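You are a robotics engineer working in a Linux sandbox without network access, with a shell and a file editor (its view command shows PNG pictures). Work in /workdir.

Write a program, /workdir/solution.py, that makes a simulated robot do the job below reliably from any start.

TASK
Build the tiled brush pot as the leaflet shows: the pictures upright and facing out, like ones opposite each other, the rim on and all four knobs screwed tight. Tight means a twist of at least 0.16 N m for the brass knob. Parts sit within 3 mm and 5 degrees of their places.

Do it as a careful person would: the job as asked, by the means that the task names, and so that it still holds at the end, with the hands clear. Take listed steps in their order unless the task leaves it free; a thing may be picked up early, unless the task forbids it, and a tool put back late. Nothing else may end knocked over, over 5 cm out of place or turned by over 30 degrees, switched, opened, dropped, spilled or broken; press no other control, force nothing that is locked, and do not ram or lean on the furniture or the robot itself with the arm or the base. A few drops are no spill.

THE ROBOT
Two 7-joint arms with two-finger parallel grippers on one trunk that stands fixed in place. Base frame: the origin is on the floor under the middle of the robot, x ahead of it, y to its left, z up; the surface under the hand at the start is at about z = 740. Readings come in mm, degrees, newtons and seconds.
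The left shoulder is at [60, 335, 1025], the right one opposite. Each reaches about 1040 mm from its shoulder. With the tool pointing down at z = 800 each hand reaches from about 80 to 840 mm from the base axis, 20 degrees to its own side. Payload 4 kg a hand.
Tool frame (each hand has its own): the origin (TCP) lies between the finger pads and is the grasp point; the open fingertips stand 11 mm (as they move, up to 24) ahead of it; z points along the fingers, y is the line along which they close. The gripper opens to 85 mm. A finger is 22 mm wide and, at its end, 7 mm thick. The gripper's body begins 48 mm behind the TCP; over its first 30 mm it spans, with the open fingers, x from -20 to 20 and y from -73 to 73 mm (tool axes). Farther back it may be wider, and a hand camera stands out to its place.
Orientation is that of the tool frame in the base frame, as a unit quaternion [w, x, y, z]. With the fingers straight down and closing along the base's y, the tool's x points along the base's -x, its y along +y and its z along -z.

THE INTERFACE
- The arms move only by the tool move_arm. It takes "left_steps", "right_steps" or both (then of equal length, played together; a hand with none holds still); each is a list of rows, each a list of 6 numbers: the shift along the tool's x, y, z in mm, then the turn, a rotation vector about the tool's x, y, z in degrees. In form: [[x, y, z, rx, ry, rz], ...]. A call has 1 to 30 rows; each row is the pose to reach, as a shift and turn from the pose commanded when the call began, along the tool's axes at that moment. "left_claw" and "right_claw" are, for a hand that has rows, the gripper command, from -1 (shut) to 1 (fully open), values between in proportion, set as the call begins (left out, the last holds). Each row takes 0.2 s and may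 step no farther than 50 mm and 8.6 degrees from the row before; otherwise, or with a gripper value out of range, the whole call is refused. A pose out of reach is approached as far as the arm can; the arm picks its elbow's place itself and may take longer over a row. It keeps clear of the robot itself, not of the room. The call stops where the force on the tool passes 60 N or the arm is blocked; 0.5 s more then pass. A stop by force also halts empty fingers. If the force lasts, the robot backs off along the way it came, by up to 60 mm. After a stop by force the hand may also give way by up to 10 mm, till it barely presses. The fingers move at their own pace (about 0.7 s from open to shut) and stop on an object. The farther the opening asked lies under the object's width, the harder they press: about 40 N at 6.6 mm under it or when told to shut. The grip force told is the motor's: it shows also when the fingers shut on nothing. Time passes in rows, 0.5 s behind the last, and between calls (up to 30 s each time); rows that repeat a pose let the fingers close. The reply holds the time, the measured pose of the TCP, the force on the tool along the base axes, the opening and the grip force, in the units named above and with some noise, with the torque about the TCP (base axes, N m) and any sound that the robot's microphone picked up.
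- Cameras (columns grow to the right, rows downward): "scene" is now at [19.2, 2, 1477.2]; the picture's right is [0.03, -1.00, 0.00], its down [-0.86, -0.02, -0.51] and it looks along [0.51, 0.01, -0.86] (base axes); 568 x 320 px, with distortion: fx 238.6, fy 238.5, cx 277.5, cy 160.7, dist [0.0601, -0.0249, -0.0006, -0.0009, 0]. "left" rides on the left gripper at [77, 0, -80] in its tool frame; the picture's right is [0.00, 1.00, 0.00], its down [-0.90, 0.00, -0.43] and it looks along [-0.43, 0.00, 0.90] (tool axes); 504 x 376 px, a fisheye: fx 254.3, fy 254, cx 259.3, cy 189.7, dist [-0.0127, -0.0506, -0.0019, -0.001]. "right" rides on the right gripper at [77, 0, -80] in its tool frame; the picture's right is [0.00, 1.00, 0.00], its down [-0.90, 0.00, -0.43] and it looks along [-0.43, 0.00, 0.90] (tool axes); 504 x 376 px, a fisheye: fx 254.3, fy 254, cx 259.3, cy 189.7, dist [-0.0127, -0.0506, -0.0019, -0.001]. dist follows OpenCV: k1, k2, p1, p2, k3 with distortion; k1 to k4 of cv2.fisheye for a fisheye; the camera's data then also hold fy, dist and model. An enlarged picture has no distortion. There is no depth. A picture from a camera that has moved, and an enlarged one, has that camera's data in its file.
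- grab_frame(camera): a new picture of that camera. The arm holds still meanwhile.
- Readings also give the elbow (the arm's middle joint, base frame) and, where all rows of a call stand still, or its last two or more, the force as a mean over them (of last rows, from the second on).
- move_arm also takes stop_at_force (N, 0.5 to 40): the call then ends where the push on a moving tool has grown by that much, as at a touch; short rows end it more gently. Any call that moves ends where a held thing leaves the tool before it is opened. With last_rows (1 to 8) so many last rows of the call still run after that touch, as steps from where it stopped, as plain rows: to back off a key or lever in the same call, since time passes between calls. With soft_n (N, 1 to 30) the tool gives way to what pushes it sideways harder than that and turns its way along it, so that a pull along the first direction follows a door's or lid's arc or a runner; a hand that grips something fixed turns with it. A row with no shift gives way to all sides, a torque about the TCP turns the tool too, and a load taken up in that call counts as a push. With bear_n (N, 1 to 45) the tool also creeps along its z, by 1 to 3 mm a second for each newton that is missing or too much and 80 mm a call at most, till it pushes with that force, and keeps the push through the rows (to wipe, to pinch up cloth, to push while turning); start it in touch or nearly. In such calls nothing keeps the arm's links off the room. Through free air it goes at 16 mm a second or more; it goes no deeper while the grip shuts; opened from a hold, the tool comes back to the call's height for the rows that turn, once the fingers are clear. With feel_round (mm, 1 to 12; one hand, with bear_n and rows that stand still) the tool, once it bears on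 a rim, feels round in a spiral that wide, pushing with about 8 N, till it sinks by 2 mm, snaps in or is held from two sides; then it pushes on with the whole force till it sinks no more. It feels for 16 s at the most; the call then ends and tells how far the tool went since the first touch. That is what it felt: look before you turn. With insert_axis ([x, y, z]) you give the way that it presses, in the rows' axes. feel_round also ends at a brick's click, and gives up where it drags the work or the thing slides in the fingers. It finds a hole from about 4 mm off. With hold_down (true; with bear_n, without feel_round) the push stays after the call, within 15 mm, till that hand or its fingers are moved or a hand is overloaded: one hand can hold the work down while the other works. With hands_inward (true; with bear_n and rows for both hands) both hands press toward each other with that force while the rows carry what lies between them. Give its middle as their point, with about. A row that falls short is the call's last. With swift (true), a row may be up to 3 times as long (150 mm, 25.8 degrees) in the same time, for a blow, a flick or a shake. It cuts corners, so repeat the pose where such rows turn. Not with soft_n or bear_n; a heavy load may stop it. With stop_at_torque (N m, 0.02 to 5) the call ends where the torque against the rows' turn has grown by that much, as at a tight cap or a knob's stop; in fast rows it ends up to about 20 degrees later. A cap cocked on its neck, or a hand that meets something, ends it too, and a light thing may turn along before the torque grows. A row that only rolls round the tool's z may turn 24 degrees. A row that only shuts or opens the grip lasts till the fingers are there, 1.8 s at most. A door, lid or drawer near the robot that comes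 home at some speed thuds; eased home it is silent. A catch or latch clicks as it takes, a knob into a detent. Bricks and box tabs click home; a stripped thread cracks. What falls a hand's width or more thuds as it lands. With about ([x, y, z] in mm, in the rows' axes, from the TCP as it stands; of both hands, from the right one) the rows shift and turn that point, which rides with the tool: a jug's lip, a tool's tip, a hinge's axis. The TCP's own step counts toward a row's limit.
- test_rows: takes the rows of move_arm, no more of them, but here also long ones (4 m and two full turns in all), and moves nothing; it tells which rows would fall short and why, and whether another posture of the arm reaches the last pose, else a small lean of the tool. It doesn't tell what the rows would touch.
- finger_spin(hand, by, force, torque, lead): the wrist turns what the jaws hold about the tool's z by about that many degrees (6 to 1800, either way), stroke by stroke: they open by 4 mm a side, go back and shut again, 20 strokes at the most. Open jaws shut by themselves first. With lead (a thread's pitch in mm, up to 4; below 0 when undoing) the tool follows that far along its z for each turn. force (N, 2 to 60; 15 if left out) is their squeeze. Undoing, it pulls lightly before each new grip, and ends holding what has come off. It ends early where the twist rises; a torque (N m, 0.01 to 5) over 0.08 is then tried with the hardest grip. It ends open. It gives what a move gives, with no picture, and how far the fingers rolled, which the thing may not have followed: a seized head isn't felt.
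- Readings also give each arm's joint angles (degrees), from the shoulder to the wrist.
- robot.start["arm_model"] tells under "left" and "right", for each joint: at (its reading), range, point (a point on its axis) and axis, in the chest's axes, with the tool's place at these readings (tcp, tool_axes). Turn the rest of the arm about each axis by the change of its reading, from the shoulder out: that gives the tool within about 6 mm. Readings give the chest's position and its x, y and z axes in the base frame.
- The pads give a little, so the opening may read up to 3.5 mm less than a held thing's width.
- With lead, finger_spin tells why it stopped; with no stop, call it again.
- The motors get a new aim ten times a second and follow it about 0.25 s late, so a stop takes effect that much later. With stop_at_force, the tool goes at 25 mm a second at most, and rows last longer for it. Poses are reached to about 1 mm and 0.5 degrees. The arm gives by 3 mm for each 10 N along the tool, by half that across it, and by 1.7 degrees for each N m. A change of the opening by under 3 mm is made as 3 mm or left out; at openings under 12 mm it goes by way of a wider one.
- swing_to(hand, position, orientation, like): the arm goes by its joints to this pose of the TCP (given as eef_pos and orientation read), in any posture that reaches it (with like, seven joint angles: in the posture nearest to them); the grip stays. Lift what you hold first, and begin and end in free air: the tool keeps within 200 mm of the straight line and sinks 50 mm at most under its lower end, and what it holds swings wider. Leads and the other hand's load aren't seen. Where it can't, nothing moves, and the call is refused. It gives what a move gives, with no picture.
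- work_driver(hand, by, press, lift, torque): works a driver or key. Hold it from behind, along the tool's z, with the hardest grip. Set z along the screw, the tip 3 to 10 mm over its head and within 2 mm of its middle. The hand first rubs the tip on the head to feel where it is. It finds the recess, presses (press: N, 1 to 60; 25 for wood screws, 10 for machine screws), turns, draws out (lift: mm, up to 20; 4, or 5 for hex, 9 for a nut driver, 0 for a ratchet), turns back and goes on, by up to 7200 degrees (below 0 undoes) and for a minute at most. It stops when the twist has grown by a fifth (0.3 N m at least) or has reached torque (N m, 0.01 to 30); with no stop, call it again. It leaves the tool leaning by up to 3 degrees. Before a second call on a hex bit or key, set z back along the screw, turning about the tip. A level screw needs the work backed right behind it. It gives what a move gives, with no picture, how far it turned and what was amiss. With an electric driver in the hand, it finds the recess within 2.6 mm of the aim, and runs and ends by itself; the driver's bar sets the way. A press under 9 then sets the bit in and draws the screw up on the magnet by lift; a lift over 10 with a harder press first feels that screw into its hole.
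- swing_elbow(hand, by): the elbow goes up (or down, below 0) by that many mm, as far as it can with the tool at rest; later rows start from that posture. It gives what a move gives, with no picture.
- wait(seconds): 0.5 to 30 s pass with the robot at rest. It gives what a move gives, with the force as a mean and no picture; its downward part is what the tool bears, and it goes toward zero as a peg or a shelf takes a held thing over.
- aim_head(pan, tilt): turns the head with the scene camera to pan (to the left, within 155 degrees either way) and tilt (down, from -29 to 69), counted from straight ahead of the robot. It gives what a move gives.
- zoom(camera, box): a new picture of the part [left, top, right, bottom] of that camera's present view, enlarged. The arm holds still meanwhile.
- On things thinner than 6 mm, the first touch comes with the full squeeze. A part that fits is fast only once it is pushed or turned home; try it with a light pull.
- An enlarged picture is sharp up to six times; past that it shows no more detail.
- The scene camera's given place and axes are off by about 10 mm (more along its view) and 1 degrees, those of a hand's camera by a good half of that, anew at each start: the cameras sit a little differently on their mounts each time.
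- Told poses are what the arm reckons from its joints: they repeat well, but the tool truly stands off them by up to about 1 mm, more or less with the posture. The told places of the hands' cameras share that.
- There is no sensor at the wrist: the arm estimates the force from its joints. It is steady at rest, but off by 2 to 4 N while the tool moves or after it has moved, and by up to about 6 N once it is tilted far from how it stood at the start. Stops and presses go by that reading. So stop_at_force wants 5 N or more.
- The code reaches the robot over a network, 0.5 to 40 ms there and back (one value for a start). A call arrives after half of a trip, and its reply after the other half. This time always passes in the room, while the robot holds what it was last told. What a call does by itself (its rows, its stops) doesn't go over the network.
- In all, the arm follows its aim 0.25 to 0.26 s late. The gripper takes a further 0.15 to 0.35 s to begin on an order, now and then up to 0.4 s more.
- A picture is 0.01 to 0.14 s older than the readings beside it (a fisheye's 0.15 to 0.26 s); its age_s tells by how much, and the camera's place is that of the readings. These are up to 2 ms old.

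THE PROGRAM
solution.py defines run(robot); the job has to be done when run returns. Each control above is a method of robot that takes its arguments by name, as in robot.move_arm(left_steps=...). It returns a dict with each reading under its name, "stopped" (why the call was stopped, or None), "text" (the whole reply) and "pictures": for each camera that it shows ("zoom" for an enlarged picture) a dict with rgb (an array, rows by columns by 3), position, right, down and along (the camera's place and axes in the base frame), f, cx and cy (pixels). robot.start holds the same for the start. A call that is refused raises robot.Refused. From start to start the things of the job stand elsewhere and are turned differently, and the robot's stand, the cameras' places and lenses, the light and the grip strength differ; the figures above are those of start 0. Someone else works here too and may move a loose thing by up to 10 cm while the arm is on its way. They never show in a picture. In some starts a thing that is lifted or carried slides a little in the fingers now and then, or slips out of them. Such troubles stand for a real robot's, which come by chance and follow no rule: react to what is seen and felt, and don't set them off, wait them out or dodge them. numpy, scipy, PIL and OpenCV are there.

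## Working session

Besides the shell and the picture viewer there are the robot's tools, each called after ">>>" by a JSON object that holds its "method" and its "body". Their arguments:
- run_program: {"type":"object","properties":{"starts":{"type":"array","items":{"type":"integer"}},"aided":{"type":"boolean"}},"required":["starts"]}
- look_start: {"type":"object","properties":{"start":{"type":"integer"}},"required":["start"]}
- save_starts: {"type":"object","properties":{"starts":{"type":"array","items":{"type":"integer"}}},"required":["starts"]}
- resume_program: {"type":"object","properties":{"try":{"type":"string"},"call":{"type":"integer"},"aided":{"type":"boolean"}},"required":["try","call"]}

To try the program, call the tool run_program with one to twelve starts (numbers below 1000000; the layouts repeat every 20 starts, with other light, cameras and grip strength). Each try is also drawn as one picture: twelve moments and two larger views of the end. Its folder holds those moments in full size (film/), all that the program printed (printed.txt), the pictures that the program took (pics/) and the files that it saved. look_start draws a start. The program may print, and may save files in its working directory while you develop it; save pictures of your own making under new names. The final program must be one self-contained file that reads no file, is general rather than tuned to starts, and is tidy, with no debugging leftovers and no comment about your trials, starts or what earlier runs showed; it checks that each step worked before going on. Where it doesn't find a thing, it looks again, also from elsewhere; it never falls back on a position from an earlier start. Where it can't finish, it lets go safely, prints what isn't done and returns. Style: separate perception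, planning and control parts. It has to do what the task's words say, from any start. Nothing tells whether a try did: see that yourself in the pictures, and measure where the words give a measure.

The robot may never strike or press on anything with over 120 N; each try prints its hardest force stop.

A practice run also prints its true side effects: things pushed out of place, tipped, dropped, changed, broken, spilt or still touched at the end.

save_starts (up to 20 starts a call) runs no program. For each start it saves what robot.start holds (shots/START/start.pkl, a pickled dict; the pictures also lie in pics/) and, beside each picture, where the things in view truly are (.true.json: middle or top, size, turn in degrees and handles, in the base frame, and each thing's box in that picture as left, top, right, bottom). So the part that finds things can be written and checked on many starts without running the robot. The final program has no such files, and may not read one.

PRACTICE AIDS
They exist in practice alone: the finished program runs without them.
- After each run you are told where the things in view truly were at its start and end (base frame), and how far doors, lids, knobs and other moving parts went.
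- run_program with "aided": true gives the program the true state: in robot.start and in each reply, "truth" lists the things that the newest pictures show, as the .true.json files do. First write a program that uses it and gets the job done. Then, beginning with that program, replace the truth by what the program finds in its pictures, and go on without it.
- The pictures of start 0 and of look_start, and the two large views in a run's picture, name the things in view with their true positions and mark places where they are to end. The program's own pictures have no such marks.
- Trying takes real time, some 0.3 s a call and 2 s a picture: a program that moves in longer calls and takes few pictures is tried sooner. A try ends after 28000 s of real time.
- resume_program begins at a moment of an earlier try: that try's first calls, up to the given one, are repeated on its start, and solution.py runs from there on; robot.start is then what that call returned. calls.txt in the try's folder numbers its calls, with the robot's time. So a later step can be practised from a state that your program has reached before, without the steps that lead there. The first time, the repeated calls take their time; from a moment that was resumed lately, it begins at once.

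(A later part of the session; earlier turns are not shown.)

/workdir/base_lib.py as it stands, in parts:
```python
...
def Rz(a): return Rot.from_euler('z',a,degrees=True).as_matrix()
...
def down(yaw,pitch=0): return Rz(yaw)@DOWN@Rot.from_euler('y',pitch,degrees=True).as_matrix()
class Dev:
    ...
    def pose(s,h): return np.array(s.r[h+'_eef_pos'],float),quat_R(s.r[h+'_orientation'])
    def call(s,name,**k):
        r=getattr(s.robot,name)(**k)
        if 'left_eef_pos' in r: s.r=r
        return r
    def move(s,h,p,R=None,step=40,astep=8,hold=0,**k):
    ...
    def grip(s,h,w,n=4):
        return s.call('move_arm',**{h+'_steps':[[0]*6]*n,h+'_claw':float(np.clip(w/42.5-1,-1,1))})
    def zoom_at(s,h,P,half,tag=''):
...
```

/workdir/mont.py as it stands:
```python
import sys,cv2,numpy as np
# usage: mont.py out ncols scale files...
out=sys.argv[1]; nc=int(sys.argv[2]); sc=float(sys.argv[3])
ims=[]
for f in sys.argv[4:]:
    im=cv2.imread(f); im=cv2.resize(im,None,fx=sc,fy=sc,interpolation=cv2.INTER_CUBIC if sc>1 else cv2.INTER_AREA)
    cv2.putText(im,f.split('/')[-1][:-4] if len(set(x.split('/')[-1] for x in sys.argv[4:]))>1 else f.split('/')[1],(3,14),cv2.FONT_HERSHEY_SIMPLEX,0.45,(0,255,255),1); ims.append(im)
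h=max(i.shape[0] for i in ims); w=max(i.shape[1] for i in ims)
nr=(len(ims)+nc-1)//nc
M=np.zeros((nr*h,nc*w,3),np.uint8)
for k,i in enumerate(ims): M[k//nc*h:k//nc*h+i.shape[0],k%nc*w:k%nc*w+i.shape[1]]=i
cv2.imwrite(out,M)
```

View /workdir/v/a.png

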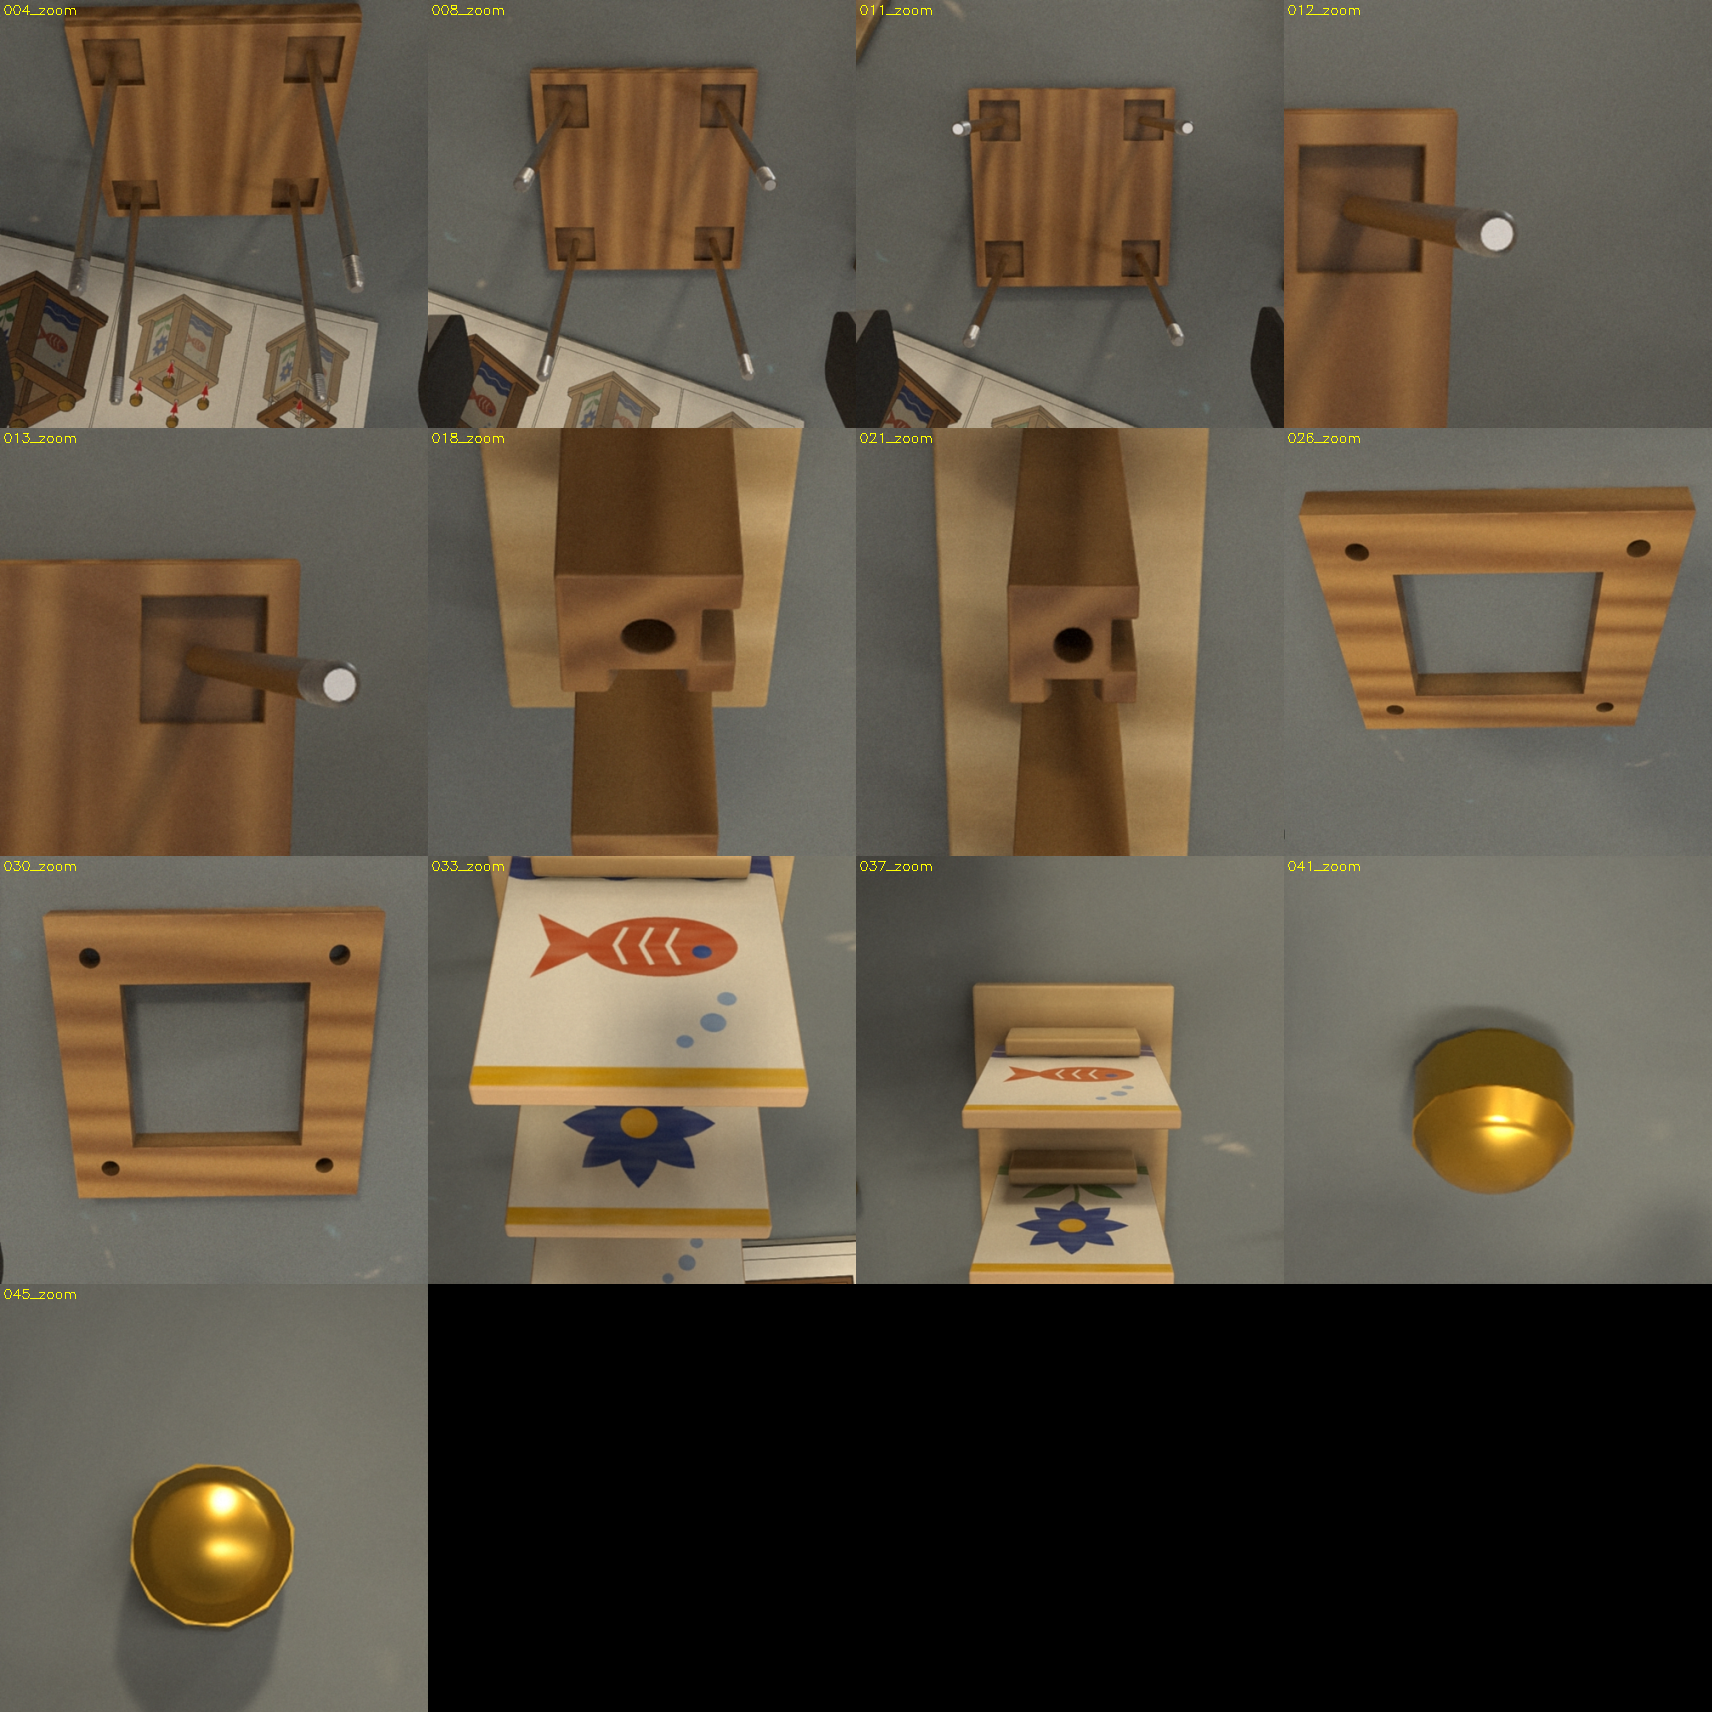

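```bash
cd /workdir; cat > meas.py <<'E'
import pickle,numpy as np,cv2
from base_lib import *
S=pickle.load(open('runs/004_start1/shots.pkl','rb'))
def proj(pic,P):
    d=np.asarray(P,float)-pic['position']; z=d@pic['along']
    return np.stack([pic['cx']+pic['f']*(d@pic['right'])/z,pic['cy']+pic['f']*(d@pic['down'])/z],-1)
def rect(pic,c,yaw,half,n=800):
    g=np.linspace(-half,half,n); X,Y=np.meshgrid(g,-g)
    P=np.stack([X,Y,0*X],-1)@Rz(yaw).T+c
    u=proj(pic,P).astype(np.float32)
    im=cv2.remap(pic['rgb'],u[...,0],u[...,1],cv2.INTER_CUBIC)[...,::-1].copy()
    st=10 if half>30 else 2
    for t in np.arange(-int(half/st)*st,half+.1,st):
        k=int(round((t+half)/(2*half)*(n-1)))
        im[k:k+1,::4]=(0,255,0); im[::4,k:k+1]=(0,255,0)
        cv2.putText(im,'%d'%t,(k,12),0,.4,(0,255,255)); cv2.putText(im,'%d'%-t,(0,k),0,.4,(0,255,255))
    return im
if __name__=='__main__':
    for i,s in enumerate(S): print(i,s['tag'],s['pic']['f'],s['pic']['position'],s['R'].T@(s['pic']['position']-s['p']), (np.array([s['pic'][k] for k in('right','down','along')])@s['R']).round(4).tolist())
    a=rect(S[2]['pic'],[530,-121,758],20,75); b=rect(S[6]['pic'],[389,37,857],15,20)
    c=rect(S[8]['pic'],[535,301,752],-101,75); d=rect(S[10]['pic'],[377,-300,851],-102,45)
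    cv2.imwrite('v/a.png',np.vstack([np.hstack([a,b]),np.hstack([c,d])]))
E
python3 meas.py; head -c 1500 runs/004_start1/printed.txt
```

```text
0 base top 691.2 [ 341.4 -188.8  976.6] [ 76.85655866  -0.09448291 -80.14374876] [[-0.0002, 1.0, 0.0], [-0.9029, -0.0002, -0.4298], [-0.4299, -0.0002, 0.9028]]
1 base 25 602.2 [ 426.  -159.3 1045.4] [ 76.70079411  -0.71244239 -80.40846106] [[0.0015, 1.0, 0.0003], [-0.9039, 0.0015, -0.4278], [-0.4278, 0.0004, 0.904]]
2 base 45 603.0 [ 481.1 -139.2 1076.3] [ 76.68408119  -0.32220145 -80.18795345] [[0.0014, 1.0001, 0.001], [-0.9036, 0.0018, -0.4282], [-0.4283, -0.0004, 0.9036]]
3 rod 1880.2 [ 481.1 -139.2 1076.3] [ 76.68408119  -0.32220145 -80.18795345] [[0.0014, 1.0001, 0.001], [-0.9036, 0.0018, -0.4282], [-0.4283, -0.0004, 0.9036]]
4 socket 1880.2 [ 481.1 -139.2 1076.3] [ 76.68408119  -0.32220145 -80.18795345] [[0.0014, 1.0001, 0.0011], [-0.9036, 0.0018, -0.4282], [-0.4283, -0.0004, 0.9036]]
5 post top 1572.3 [262.7   2.4 966.1] [ 76.73185689  -0.30095202 -79.99288448] [[0.0003, 1.0, 0.0006], [-0.9032, 0.0006, -0.4292], [-0.4292, -0.0004, 0.9031]]
6 post 25 1572.3 [ 290.6   10.  1074.3] [ 76.70192916  -0.33978472 -79.77937459] [[0.0011, 0.9999, 0.0], [-0.9036, 0.001, -0.4285], [-0.4285, 0.0005, 0.9036]]
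7 rim top 742.3 [361.7 334.2 899.8] [ 76.3874233   -0.27196199 -80.09186974] [[0.0005, 1.0, -0.0003], [-0.9039, 0.0003, -0.4279], [-0.428, 0.0006, 0.9038]]
8 rim 25 741.7 [434.8 320.5 969.4] [ 76.83756427  -0.33670362 -80.18606704] [[0.0016, 0.9999, 0.0008], [-0.903, 0.0018, -0.4298], [-0.4297, -0.0001, 0.9029]]
9 tile top 939.1 [ 249.3 -272.5  960.5] [ 76.35908092   1.15065601 -80.07787929] [[0.0007, 1.0001, 0.0004], [-0.9032, 0.0008, -0.4292], [-0.4291, -0.0001, 0.9033]]
10 tile 35 798.8 [ 311.1 -284.2 1066.1] [ 76.32434361   1.15940047 -80.55799379] [[0.0003, 1.0, 0.001], [-0.9036, 0.0008, -0.4284], [-0.4284, -0.0008, 0.9035]]
11 knob top 1804.2 [ 273.5 -436.1  879.6] [ 76.12944186   1.08945848 -79.94204878] [[0.0001, 1.0, 0.0005], [-0.9034, 0.0004, -0.4288], [-0.4288, -0.0004, 0.9034]]
12 knob 60 1800.5 [ 458.2 -434.4  946.7] [ 76.77777229   1.20180527 -80.83977577] [[-0.0005, 1.0, 0.0022], [-0.9033, 0.0005, -0.4291], [-0.4291, -0.0022, 0.9032]]
[{'name': 'pot base', 'centre': [530.0, -121.0, 809.0], 'size': [130.0, 130.0, 139.0], 'yaw': 20.0, 'tilt': 0, 'foot_top_z': [740.0, 879.0]}, {'name': 'grooved post', 'centre': [329.0, 22.0, 804.0], 'size': [24.0, 24.0, 105.0], 'yaw': -75.0, 'tilt': 0, 'foot_top_z': [752.0, 857.0]}, {'name': 'tall fish tile', 'centre': [377.0, -300.0, 802.0], 'size': [75.0, 7.0, 99.0], 'yaw': -102.0, 'tilt': 0, 'foot_top_z': [752.0, 851.0]}, {'name': 'grooved post', 'centre': [389.0, 37.0, 804.0], 'size': [24.0, 24.0, 105.0], 'yaw': 15.0, 'tilt': 0, 'foot_top_z': [752.0, 857.0]}, {'name': 'tall flower tile', 'centre': [438.0, -313.0, 802.0], 'size': [75.0, 7.0, 99.0], 'yaw': -102.0, 'tilt': 0, 'foot_top_z': [752.0, 851.0]}, {'name': 'grooved post', 'centre': [449.0, 53.0, 804.0], 'size': [24.0, 24.0, 105.0], 'yaw': -75.0, 'tilt': 0, 'foot_top_z':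 [752.0, 857.0]}, {'name': 'tall fish tile', 'centre': [499.0, -326.0, 802.0], 'size': [75.0, 7.0, 99.0], 'yaw': -102.0, 'tilt': 0, 'foot_top_z': [752.0, 851.0]}, {'name': 'grooved post', 'centre': [509.0, 68.0, 804.0], 'size': [24.0, 24.0, 105.0], 'yaw': -165.0, 'tilt': 0, 'foot_top_z': [752.0, 857.0]}, {'name': 'tall flower tile', 'centre': [559.0, -339.0, 802.0], 'size': [75.0, 7.0, 99.0], 'yaw': -102.0, 'tilt': 0, 'foot_top_z': [752.0, 851.0]}, {'name': 'square rim', 'centre': [535.0, 301.0, 746.0], 'size': [120.0, 120.0, 12.0], 'yaw': -101.0, 'tilt': 0, 'foot_top_z': [740.0, 752.0]}, {'name': 'brass knob', 'centre': [425.0, -436.0, 749.0], 'size'
```

View /workdir/v/a.png

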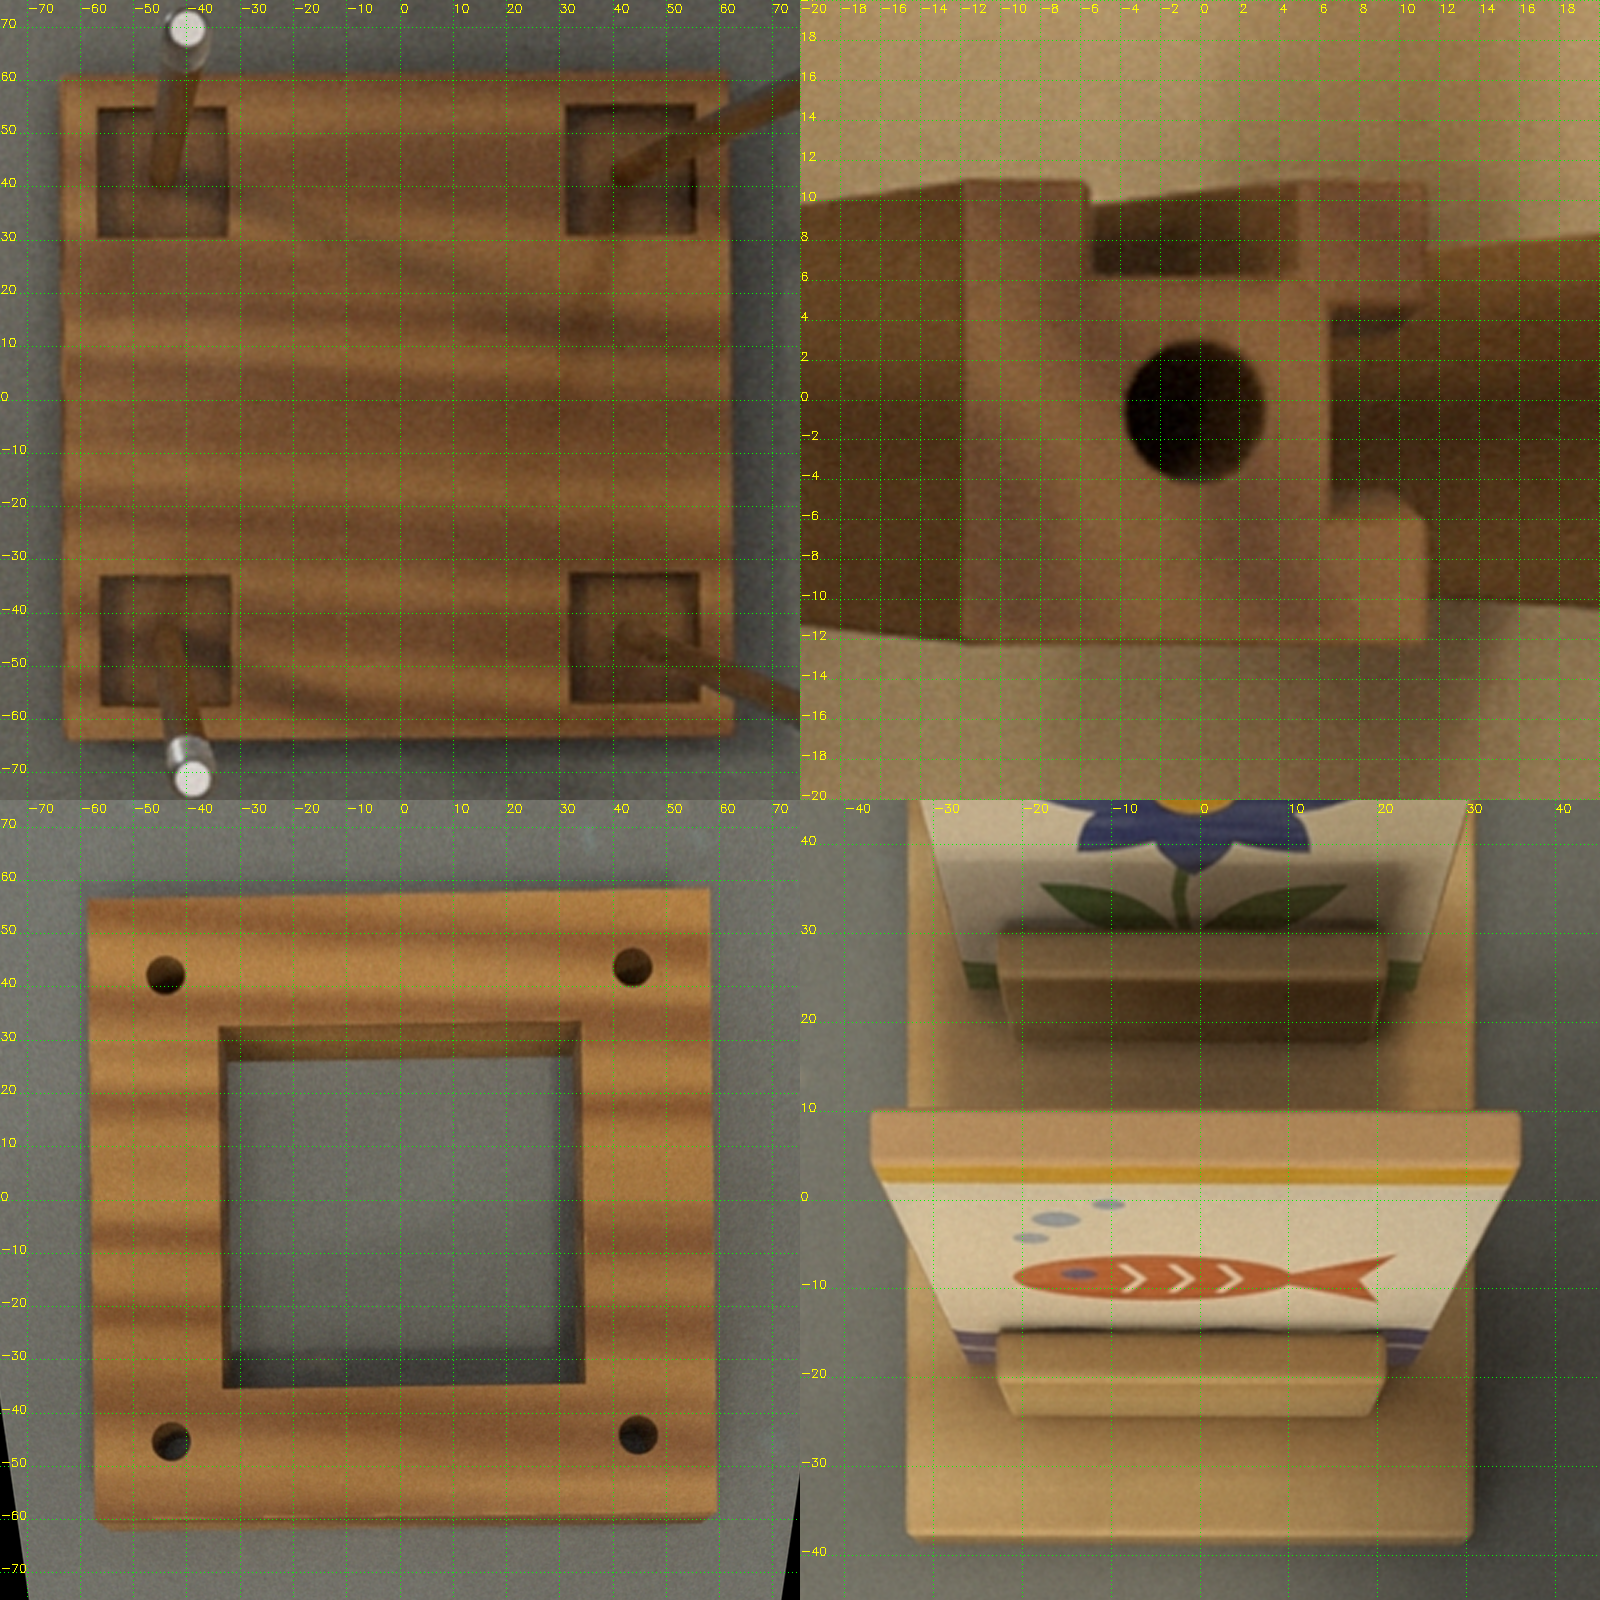

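```bash
cd /workdir; cat > main.py <<'E'
def run(robot):
    d=Dev(robot); d.truth=robot.start['truth']
    h='left'
    def err(p,R): return (d.pose(h)[0]-p).round(2).tolist(),Rot.from_matrix(R.T@d.pose(h)[1]).as_rotvec(degrees=True).round(2).tolist(),d.r[h+'_force'],d.r['t']
    for p,yaw in [([500,50,980],20),([420,100,990],120),([560,0,980],200)]:
        R=down(yaw); p=np.array(p,float)
        d.move(h,p,R); print('arrive',err(p,R),d.r[h+'_joint angles'],d.r.get("left joints allow a turn about the tool's z of"))
        for i in range(2):
            d.call('wait',seconds=0.5); print(' wait',err(p,R))
        for i in range(4):
            d.move(h,p,R); print(' corr',err(p,R))
        for dx in [0.3,0.3,0.3,0.3,-0.3,-0.3,-0.3,-0.3,-1,-1,1,1]:
            d.call('move_arm',left_steps=[[dx,0,0,0,0,0]]); print('  step',dx,(R.T@(d.pose(h)[0]-p)).round(2))
        r=robot.zoom(camera=h,box=[150,100,350,300]); print(r.keys(), r['text'])
        pic=r['pictures']['zoom']; q,Q=d.pose(h); print(Q.T@(pic['position']-q))
    print(robot.test_rows(left_steps=[[0,0,0,0,0,-90],[0,0,0,0,0,-170],[-300,0,0,0,0,0]]))
    d.move(h,[500,250,1050],down(110));d.move(h,[500,250,1050],down(20))
    for w in [85,60,40,30,24,14,7,0]:
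        d.grip(h,w,1); print(w,d.r[h+'_grip_width'],d.r[h+'_grip_force'],d.r['t'])
        robot.zoom(camera='right',box=[330,0,504,260]) if 0 else None
    # look at the left gripper with the right camera
    d.move('left',[500,60,960],down(0))
    d.move('right',[500,-200,1000],down(45));
    Rr=down(90,-55)
    d.move('right',[500,-130,980],Rr)
    print(d.r['text'])
    for w in [0,24,45,85]:
        d.grip(h,w,1); d.call('wait',seconds=0.5)
        d.zoom_at('right',[500,60,1040],130,'grip%d'%w); d.shots[-1]['other']=d.pose('left')
        d.zoom_at('left',[500,60,960],130,'own%d'%w)
    d.move('left',[500,60,960],down(90))
    for w in [85,0]:
        d.grip(h,w,1); d.call('wait',seconds=0.5)
        d.zoom_at('right',[500,60,1040],130,'gripb%d'%w); d.shots[-1]['other']=d.pose('left')
    pickle.dump(d.shots,open('shots.pkl','wb'))
E
cat base_lib.py main.py > solution.py
```

```text
(no output)
```

>>> {"method": "run_program", "body": {"starts": [0], "aided": true}}

```text
start 0: the program ran to its end; ended at 85 s after 97 calls; force stops 0; side effects: none; picture: runs/005_start0/film.png
truly, at the start (base frame, mm): pot base middle [454.0, 30.0, 809.0], turned 167.0 degrees; grooved post middle [389.0, 162.0, 804.0], turned -84.0 degrees; tall fish tile middle [431.0, -215.0, 802.0], turned -90.0 degrees; grooved post middle [451.0, 168.0, 804.0], turned 6.0 degrees; tall flower tile middle [493.0, -215.0, 802.0], turned -90.0 degrees; grooved post middle [512.0, 175.0, 804.0], turned -84.0 degrees; tall fish tile middle [555.0, -215.0, 802.0], turned -90.0 degrees; grooved post middle [574.0, 181.0, 804.0], turned -174.0 degrees; tall flower tile middle [617.0, -215.0, 802.0], turned -90.0 degrees; square rim middle [511.0, 336.0,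 746.0], turned -172.0 degrees; brass knob middle [580.0, 49.0, 749.0], turned -54.0 degrees; brass knob middle [334.0, -307.0, 749.0], turned -30.0 degrees; brass knob middle [493.0, -431.0, 749.0], turned -72.0 degrees; brass knob middle [482.0, -301.0, 749.0], turned 106.0 degrees; tile rack middle [524.0, -215.0, 759.0], turned -90.0 degrees; peg stand middle [482.0, 172.0, 757.0], turned -84.0 degrees
truly, at the end (base frame, mm): pot base middle [454.0, 30.0, 809.0], turned 167.0 degrees; grooved post middle [389.0, 162.0, 804.0], turned -84.0 degrees; tall fish tile middle [431.0, -215.0, 802.0], turned -90.0 degrees; grooved post middle [451.0, 168.0, 804.0], turned 6.0 degrees; tall flower tile middle [493.0, -215.0, 802.0], turned -90.0 degrees; grooved post middle [512.0, 175.0, 804.0], turned -84.0 degrees; tall fish tile middle [555.0, -215.0, 802.0], turned -90.0 degrees; grooved post middle [574.0, 181.0, 804.0], turned -174.0 degrees; tall flower tile middle [617.0, -215.0, 802.0], turned -90.0 degrees; square rim middle [511.0, 336.0, 746.0], turned -172.0 degrees; brass knob middle [580.0, 49.0, 749.0], turned -54.0 degrees; brass knob middle [334.0, -307.0, 749.0], turned -30.0 degrees; brass knob middle [493.0, -431.0, 749.0], turned -72.0 degrees; brass knob middle [482.0, -301.0, 749.0], turned 106.0 degrees; peg stand middle [482.0, 172.0, 757.0], turned -84.0 degrees; tile rack middle [524.0, -215.0, 759.0], turned -90.0 degrees
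'tall fish tile', 'centre': [555.0, -215.0, 802.0], 'size': [75.0, 7.0, 99.0], 'yaw': -90.0, 'tilt': 0, 'foot_top_z': [752.0, 851.0]}, {'name': 'grooved post', 'centre': [574.0, 181.0, 804.0], 'size': [24.0, 24.0, 105.0], 'yaw': -174.0, 'tilt': 0, 'foot_top_z': [752.0, 857.0]}, {'name': 'tall flower tile', 'centre': [617.0, -215.0, 802.0], 'size': [75.0, 7.0, 99.0], 'yaw': -90.0, 'tilt': 0, 'foot_top_z': [752.0, 851.0]}, {'name': 'square rim', 'centre': [511.0, 336.0, 746.0], 'size': [120.0, 120.0, 12.0], 'yaw': -172.0, 'tilt': 0, 'foot_top_z': [740.0, 752.0]}, {'name': 'brass knob', 'centre': [580.0, 49.0, 749.0], 'size': [22.0, 22.0, 19.0], 'yaw': -54.0, 'tilt': 0, 'foot_top_z': [740.0, 759.0]}, {'name': 'brass knob', 'centre': [334.0, -307.0, 749.0], 'size': [22.0, 22.0, 19.0], 'yaw': -30.0, 'tilt': 0, 'foot_top_z': [740.0, 759.0]}, {'name': 'brass knob', 'centre': [493.0, -431.0, 749.0], 'size': [22.0, 22.0, 19.0], 'yaw': -72.0, 'tilt': 0, 'foot_top_z': [740.0, 759.0]}, {'name': 'brass knob', 'centre': [482.0, -301.0, 749.0], 'size': [22.0, 22.0, 19.0], 'yaw': 106.0, 'tilt': 0, 'foot_top_z': [740.0, 759.0]}, {'name': 'peg stand', 'centre': [482.0, 172.0, 757.0], 'size': [70.0, 250.0, 34.0], 'yaw': -84.0, 'tilt': 0, 'foot_top_z': [740.0, 774.0]}, {'name': 'tile rack', 'centre': [524.0, -215.0, 759.0], 'size': [95.0, 250.0, 38.0], 'yaw': -90.0, 'tilt': 0, 'foot_top_z': [740.0, 778.0]}], 'pictures': {}}
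85 85.1 0.0 54.1
60 60.3 0.0 55.4
40 40.3 0.2 56.7
30 30.3 0.0 57.9
24 24.4 0.0 58.8
14 14.4 0.1 59.7
7 6.3 0.0 60.8
0 0.0 31.7 61.9
t: 68.4
left_eef_pos: [499.7, 61.0, 959.6]
left_orientation: [-0.001, 0.002, 1.0, 0.0]
left_force: [-0.5, 1.5, -0.7]
left_moment: [-0.43, -0.13, 0.08]
left_grip_width: 0.0
left_grip_force: 32.3
left_joint angles: [14.1, 35.4, -30.0, 78.3, 17.7, 71.1, 135.0]
left_elbow: [295.1, 277.1, 1370.0]
right_eef_pos: [500.5, -150.7, 985.4]
right_orientation: [0.238, -0.577, 0.744, 0.238]
right_force: [-0.4, -1.2, -0.4]
right_moment: [-0.16, 0.0, 0.22]
right_grip_width: 85.1
right_grip_force: 0.0
right_joint angles: [-16.7, 102.6, -155.2, 103.1, 87.8, 116.6, 175.3]
right_elbow: [448.7, -465.0, 935.2]
right hand out of reach, approached as far as the arm can: row 7 (row 7: joint 6, 7 at its end (1 is at the shoulder); short by 5.0 mm and 5.0 degrees)
right joints allow a turn about the tool's z of: [360.0, 0.0]
chest position: [-0.1, -0.2, 1024.9]
chest axes: [[1.0, 0.0, 0.0], [0.0, 1.0, 0.0], [0.0, 0.0, 1.0]]
head pan, tilt: [1.5, 59.3]
```

```bash
cd /workdir; cat runs/005_start0/printed.txt | cut -c1-400; python3 mont.py v/a.png 4 0.85 runs/005_start0/pics/*zoom.png
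```

```text
arrive ([-0.1, -0.7, -0.3], [-0.13, 0.09, -0.04], [-1.4, -0.2, 1.0], 1.4) [15.7, 35.3, -30.1, 74.5, 17.4, 74.9, 114.3] [90.0, -340.0]
 wait ([-0.3, -0.4, -0.2], [-0.02, 0.11, 0.08], [-1.5, -0.1, 0.6], 2.5)
 wait ([-0.2, -0.4, -0.3], [-0.02, 0.11, 0.08], [-1.6, 0.0, 0.4], 3.5)
 corr ([-0.1, 0.7, -0.6], [-0.04, 0.23, 0.08], [-1.5, 0.7, 0.0], 4.2)
 corr ([-0.1, -0.2, 0.8], [0.17, -0.32, 0.08], [-1.5, 0.9, 0.1], 4.9)
 corr ([0.3, -0.5, -0.2], [-0.02, 0.11, -0.39], [-2.5, 1.4, -0.5], 5.6)
 corr ([0.3, 0.7, -0.4], [-0.02, 0.11, 0.08], [-2.4, 0.6, -0.5], 6.3)
  step 0.3 [-0.58  0.43  0.2 ]
  step 0.3 [0.57 1.06 0.4 ]
  step 0.3 [0.38 0.99 0.2 ]
  step 0.3 [0.48 1.03 0.3 ]
  step -0.3 [0.48 1.03 0.3 ]
  step -0.3 [0.48 1.03 0.2 ]
  step -0.3 [0.38 0.99 0.2 ]
  step -0.3 [-0.39  0.5   0.1 ]
  step -1 [-1.37  0.25  0.1 ]
  step -1 [-2.56  0.02  0.3 ]
  step 1 [-1.4   0.34  0.2 ]
  step 1 [-0.46  0.68  0.2 ]
dict_keys(['stopped', 'text', '2.19 times; it has an f, cx and cy of its own', 'truth', 'pictures']) 2.19 times; it has an f, cx and cy of its own
[ 7.65207683e+01  5.02466118e-02 -8.02494205e+01]
arrive ([0.1, -0.1, 1.0], [0.21, 0.14, 0.0], [-0.3, -0.2, -0.8], 18.0) [25.5, 19.4, -9.6, 93.7, 3.6, 67.0, 24.0] [210.0, -260.0]
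 wait ([-0.1, -0.3, -0.1], [0.26, -0.02, 0.26], [-0.1, -0.3, -1.1], 19.0)
 wait ([-0.1, -0.3, 0.0], [0.26, -0.02, 0.26], [0.0, -0.2, -0.9], 20.0)
 corr ([-0.1, -0.3, 0.0], [0.26, -0.02, 0.26], [-0.1, -0.3, -0.7], 20.7)
 corr ([0.0, -0.1, -0.1], [-0.27, -0.24, -0.25], [-0.3, -0.2, -0.1], 21.4)
 corr ([0.0, 0.9, 0.2], [0.03, 0.51, -0.41], [-0.6, -0.7, 0.2], 22.1)
 corr ([-0.3, -0.3, 0.0], [-0.37, -0.18, 0.16], [-1.2, -1.3, -0.5], 22.9)
  step 0.3 [ 0.17  0.1  -0.3 ]
  step 0.3 [ 1.13  0.65 -0.4 ]
  step 0.3 [ 1.09  0.51 -0.2 ]
  step 0.3 [ 1.09  0.51 -0.3 ]
  step -0.3 [ 1.09  0.51 -0.3 ]
  step -0.3 [ 1.09  0.51 -0.3 ]
  step -0.3 [ 1.09  0.51 -0.3 ]
  step -0.3 [ 0.1  -0.17  0.  ]
  step -1 [-0.65  0.32 -0.4 ]
  step -1 [-1.43 -0.13 -0.1 ]
  step 1 [-0.42  0.33 -0.3 ]
  step 1 [0.21 1.04 0.1 ]
dict_keys(['stopped', 'text', '2.19 times; it has an f, cx and cy of its own', 'truth', 'pictures']) 2.19 times; it has an f, cx and cy of its own
[ 77.02732181  -0.60892871 -80.19221222]
arrive ([0.6, -0.1, -0.5], [0.36, -0.05, -0.28], [-1.5, 0.6, 1.2], 34.1) [37.1, 43.5, 8.9, 54.1, -6.0, 83.2, -50.2] [250.0, -140.0]
 wait ([0.4, 0.1, 0.2], [0.34, 0.06, -0.15], [-1.2, 0.4, 0.7], 35.1)
 wait ([0.4, 0.1, 0.1], [0.34, 0.06, -0.15], [-1.2, 0.5, 0.9], 36.2)
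 corr ([0.0, 0.3, 0.4], [-0.29, 0.3, -0.04], [-0.8, 0.8, 0.8], 36.9)
 corr ([-0.1, -0.0, -0.6], [-0.21, -0.15, -0.04], [-0.7, 0.7, -0.1], 37.6)
 corr ([0.1, -0.2, 0.1], [0.36, -0.05, 0.42], [-1.2, 0.5, 0.3], 38.3)
 corr ([0.1, -0.1, 0.0], [-0.21, -0.15, -0.15], [-1.5, 1.6, -0.2], 39.0)
  step 0.3 [ 1.    0.47 -0.3 ]
  step 0.3 [ 0.87  0.53 -0.2 ]
  step 0.3 [ 0.87  0.53 -0.3 ]
  step 0.3 [ 0.87  0.53 -0.2 ]
  step -0.3 [ 0.91  0.44 -0.2 ]
  step -0.3 [ 0.87  0.53 -0.2 ]
  step -0.3 [ 0.87  0.53 -0.2 ]
  step -0.3 [-0.07  0.19 -0.2 ]
  step -1 [-0.07  0.19 -0.3 ]
  step -1 [-1.94  0.36 -0.1 ]
  step 1 [-0.56 -0.21 -0.1 ]
  step 1 [ 0.85 -0.01  0.3 ]
dict_keys(['stopped', 'text', '2.19 times; it has an f, cx and cy of its own', 'truth', 'pictures']) 2.19 times; it has an f, cx and cy of its own
[ 77.23422104   0.26335074 -80.20589596]
{'stopped': None, 'text': 'left hand would fall short: row 2, 3 (row 2: joint 7 at its end (1 is at the shoulder); short by 0.0 mm and 14.0 degrees; another posture of the arm reaches the last pose)', 'left hand would fall short': 'row 2, 3 (row 2: joint 7 at its end (1 is at the shoulder); short by 0.0 mm and 14.0 degrees; another posture of the arm reaches the last pose)', 'truth': [{'name': 'po
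85 85.1 0.0 54.1
60 60.3 0.0 55.4
40 40.3 0.2 56.7
30 30.3 0.0 57.9
24 24.4 0.0 58.8
14 14.4 0.1 59.7
7 6.3 0.0 60.8
0 0.0 31.7 61.9
t: 68.4
left_eef_pos: [499.7, 61.0, 959.6]
left_orientation: [-0.001, 0.002, 1.0, 0.0]
left_force: [-0.5, 1.5, -0.7]
left_moment: [-0.43, -0.13, 0.08]
left_grip_width: 0.0
left_grip_force: 32.3
left_joint angles: [14.1, 35.4, -30.0, 78.3, 17.7, 71.1, 135.0]
left_elbow: [295.1, 277.1, 1370.0]
right_eef_pos: [500.5, -150.7, 985.4]
right_orientation: [0.238, -0.577, 0.744, 0.238]
right_force: [-0.4, -1.2, -0.4]
right_moment: [-0.16, 0.0, 0.22]
right_grip_width: 85.1
right_grip_force: 0.0
right_joint angles: [-16.7, 102.6, -155.2, 103.1, 87.8, 116.6, 175.3]
right_elbow: [448.7, -465.0, 935.2]
right hand out of reach, approached as far as the arm can: row 7 (row 7: joint 6, 7 at its end (1 is at the shoulder); short by 5.0 mm and 5.0 degrees)
right joints allow a turn about the tool's z of: [360.0, 0.0]
chest position: [-0.1, -0.2, 1024.9]
chest axes: [[1.0, 0.0, 0.0], [0.0, 1.0, 0.0], [0.0, 0.0, 1.0]]
head pan, tilt: [1.5, 59.3]
```

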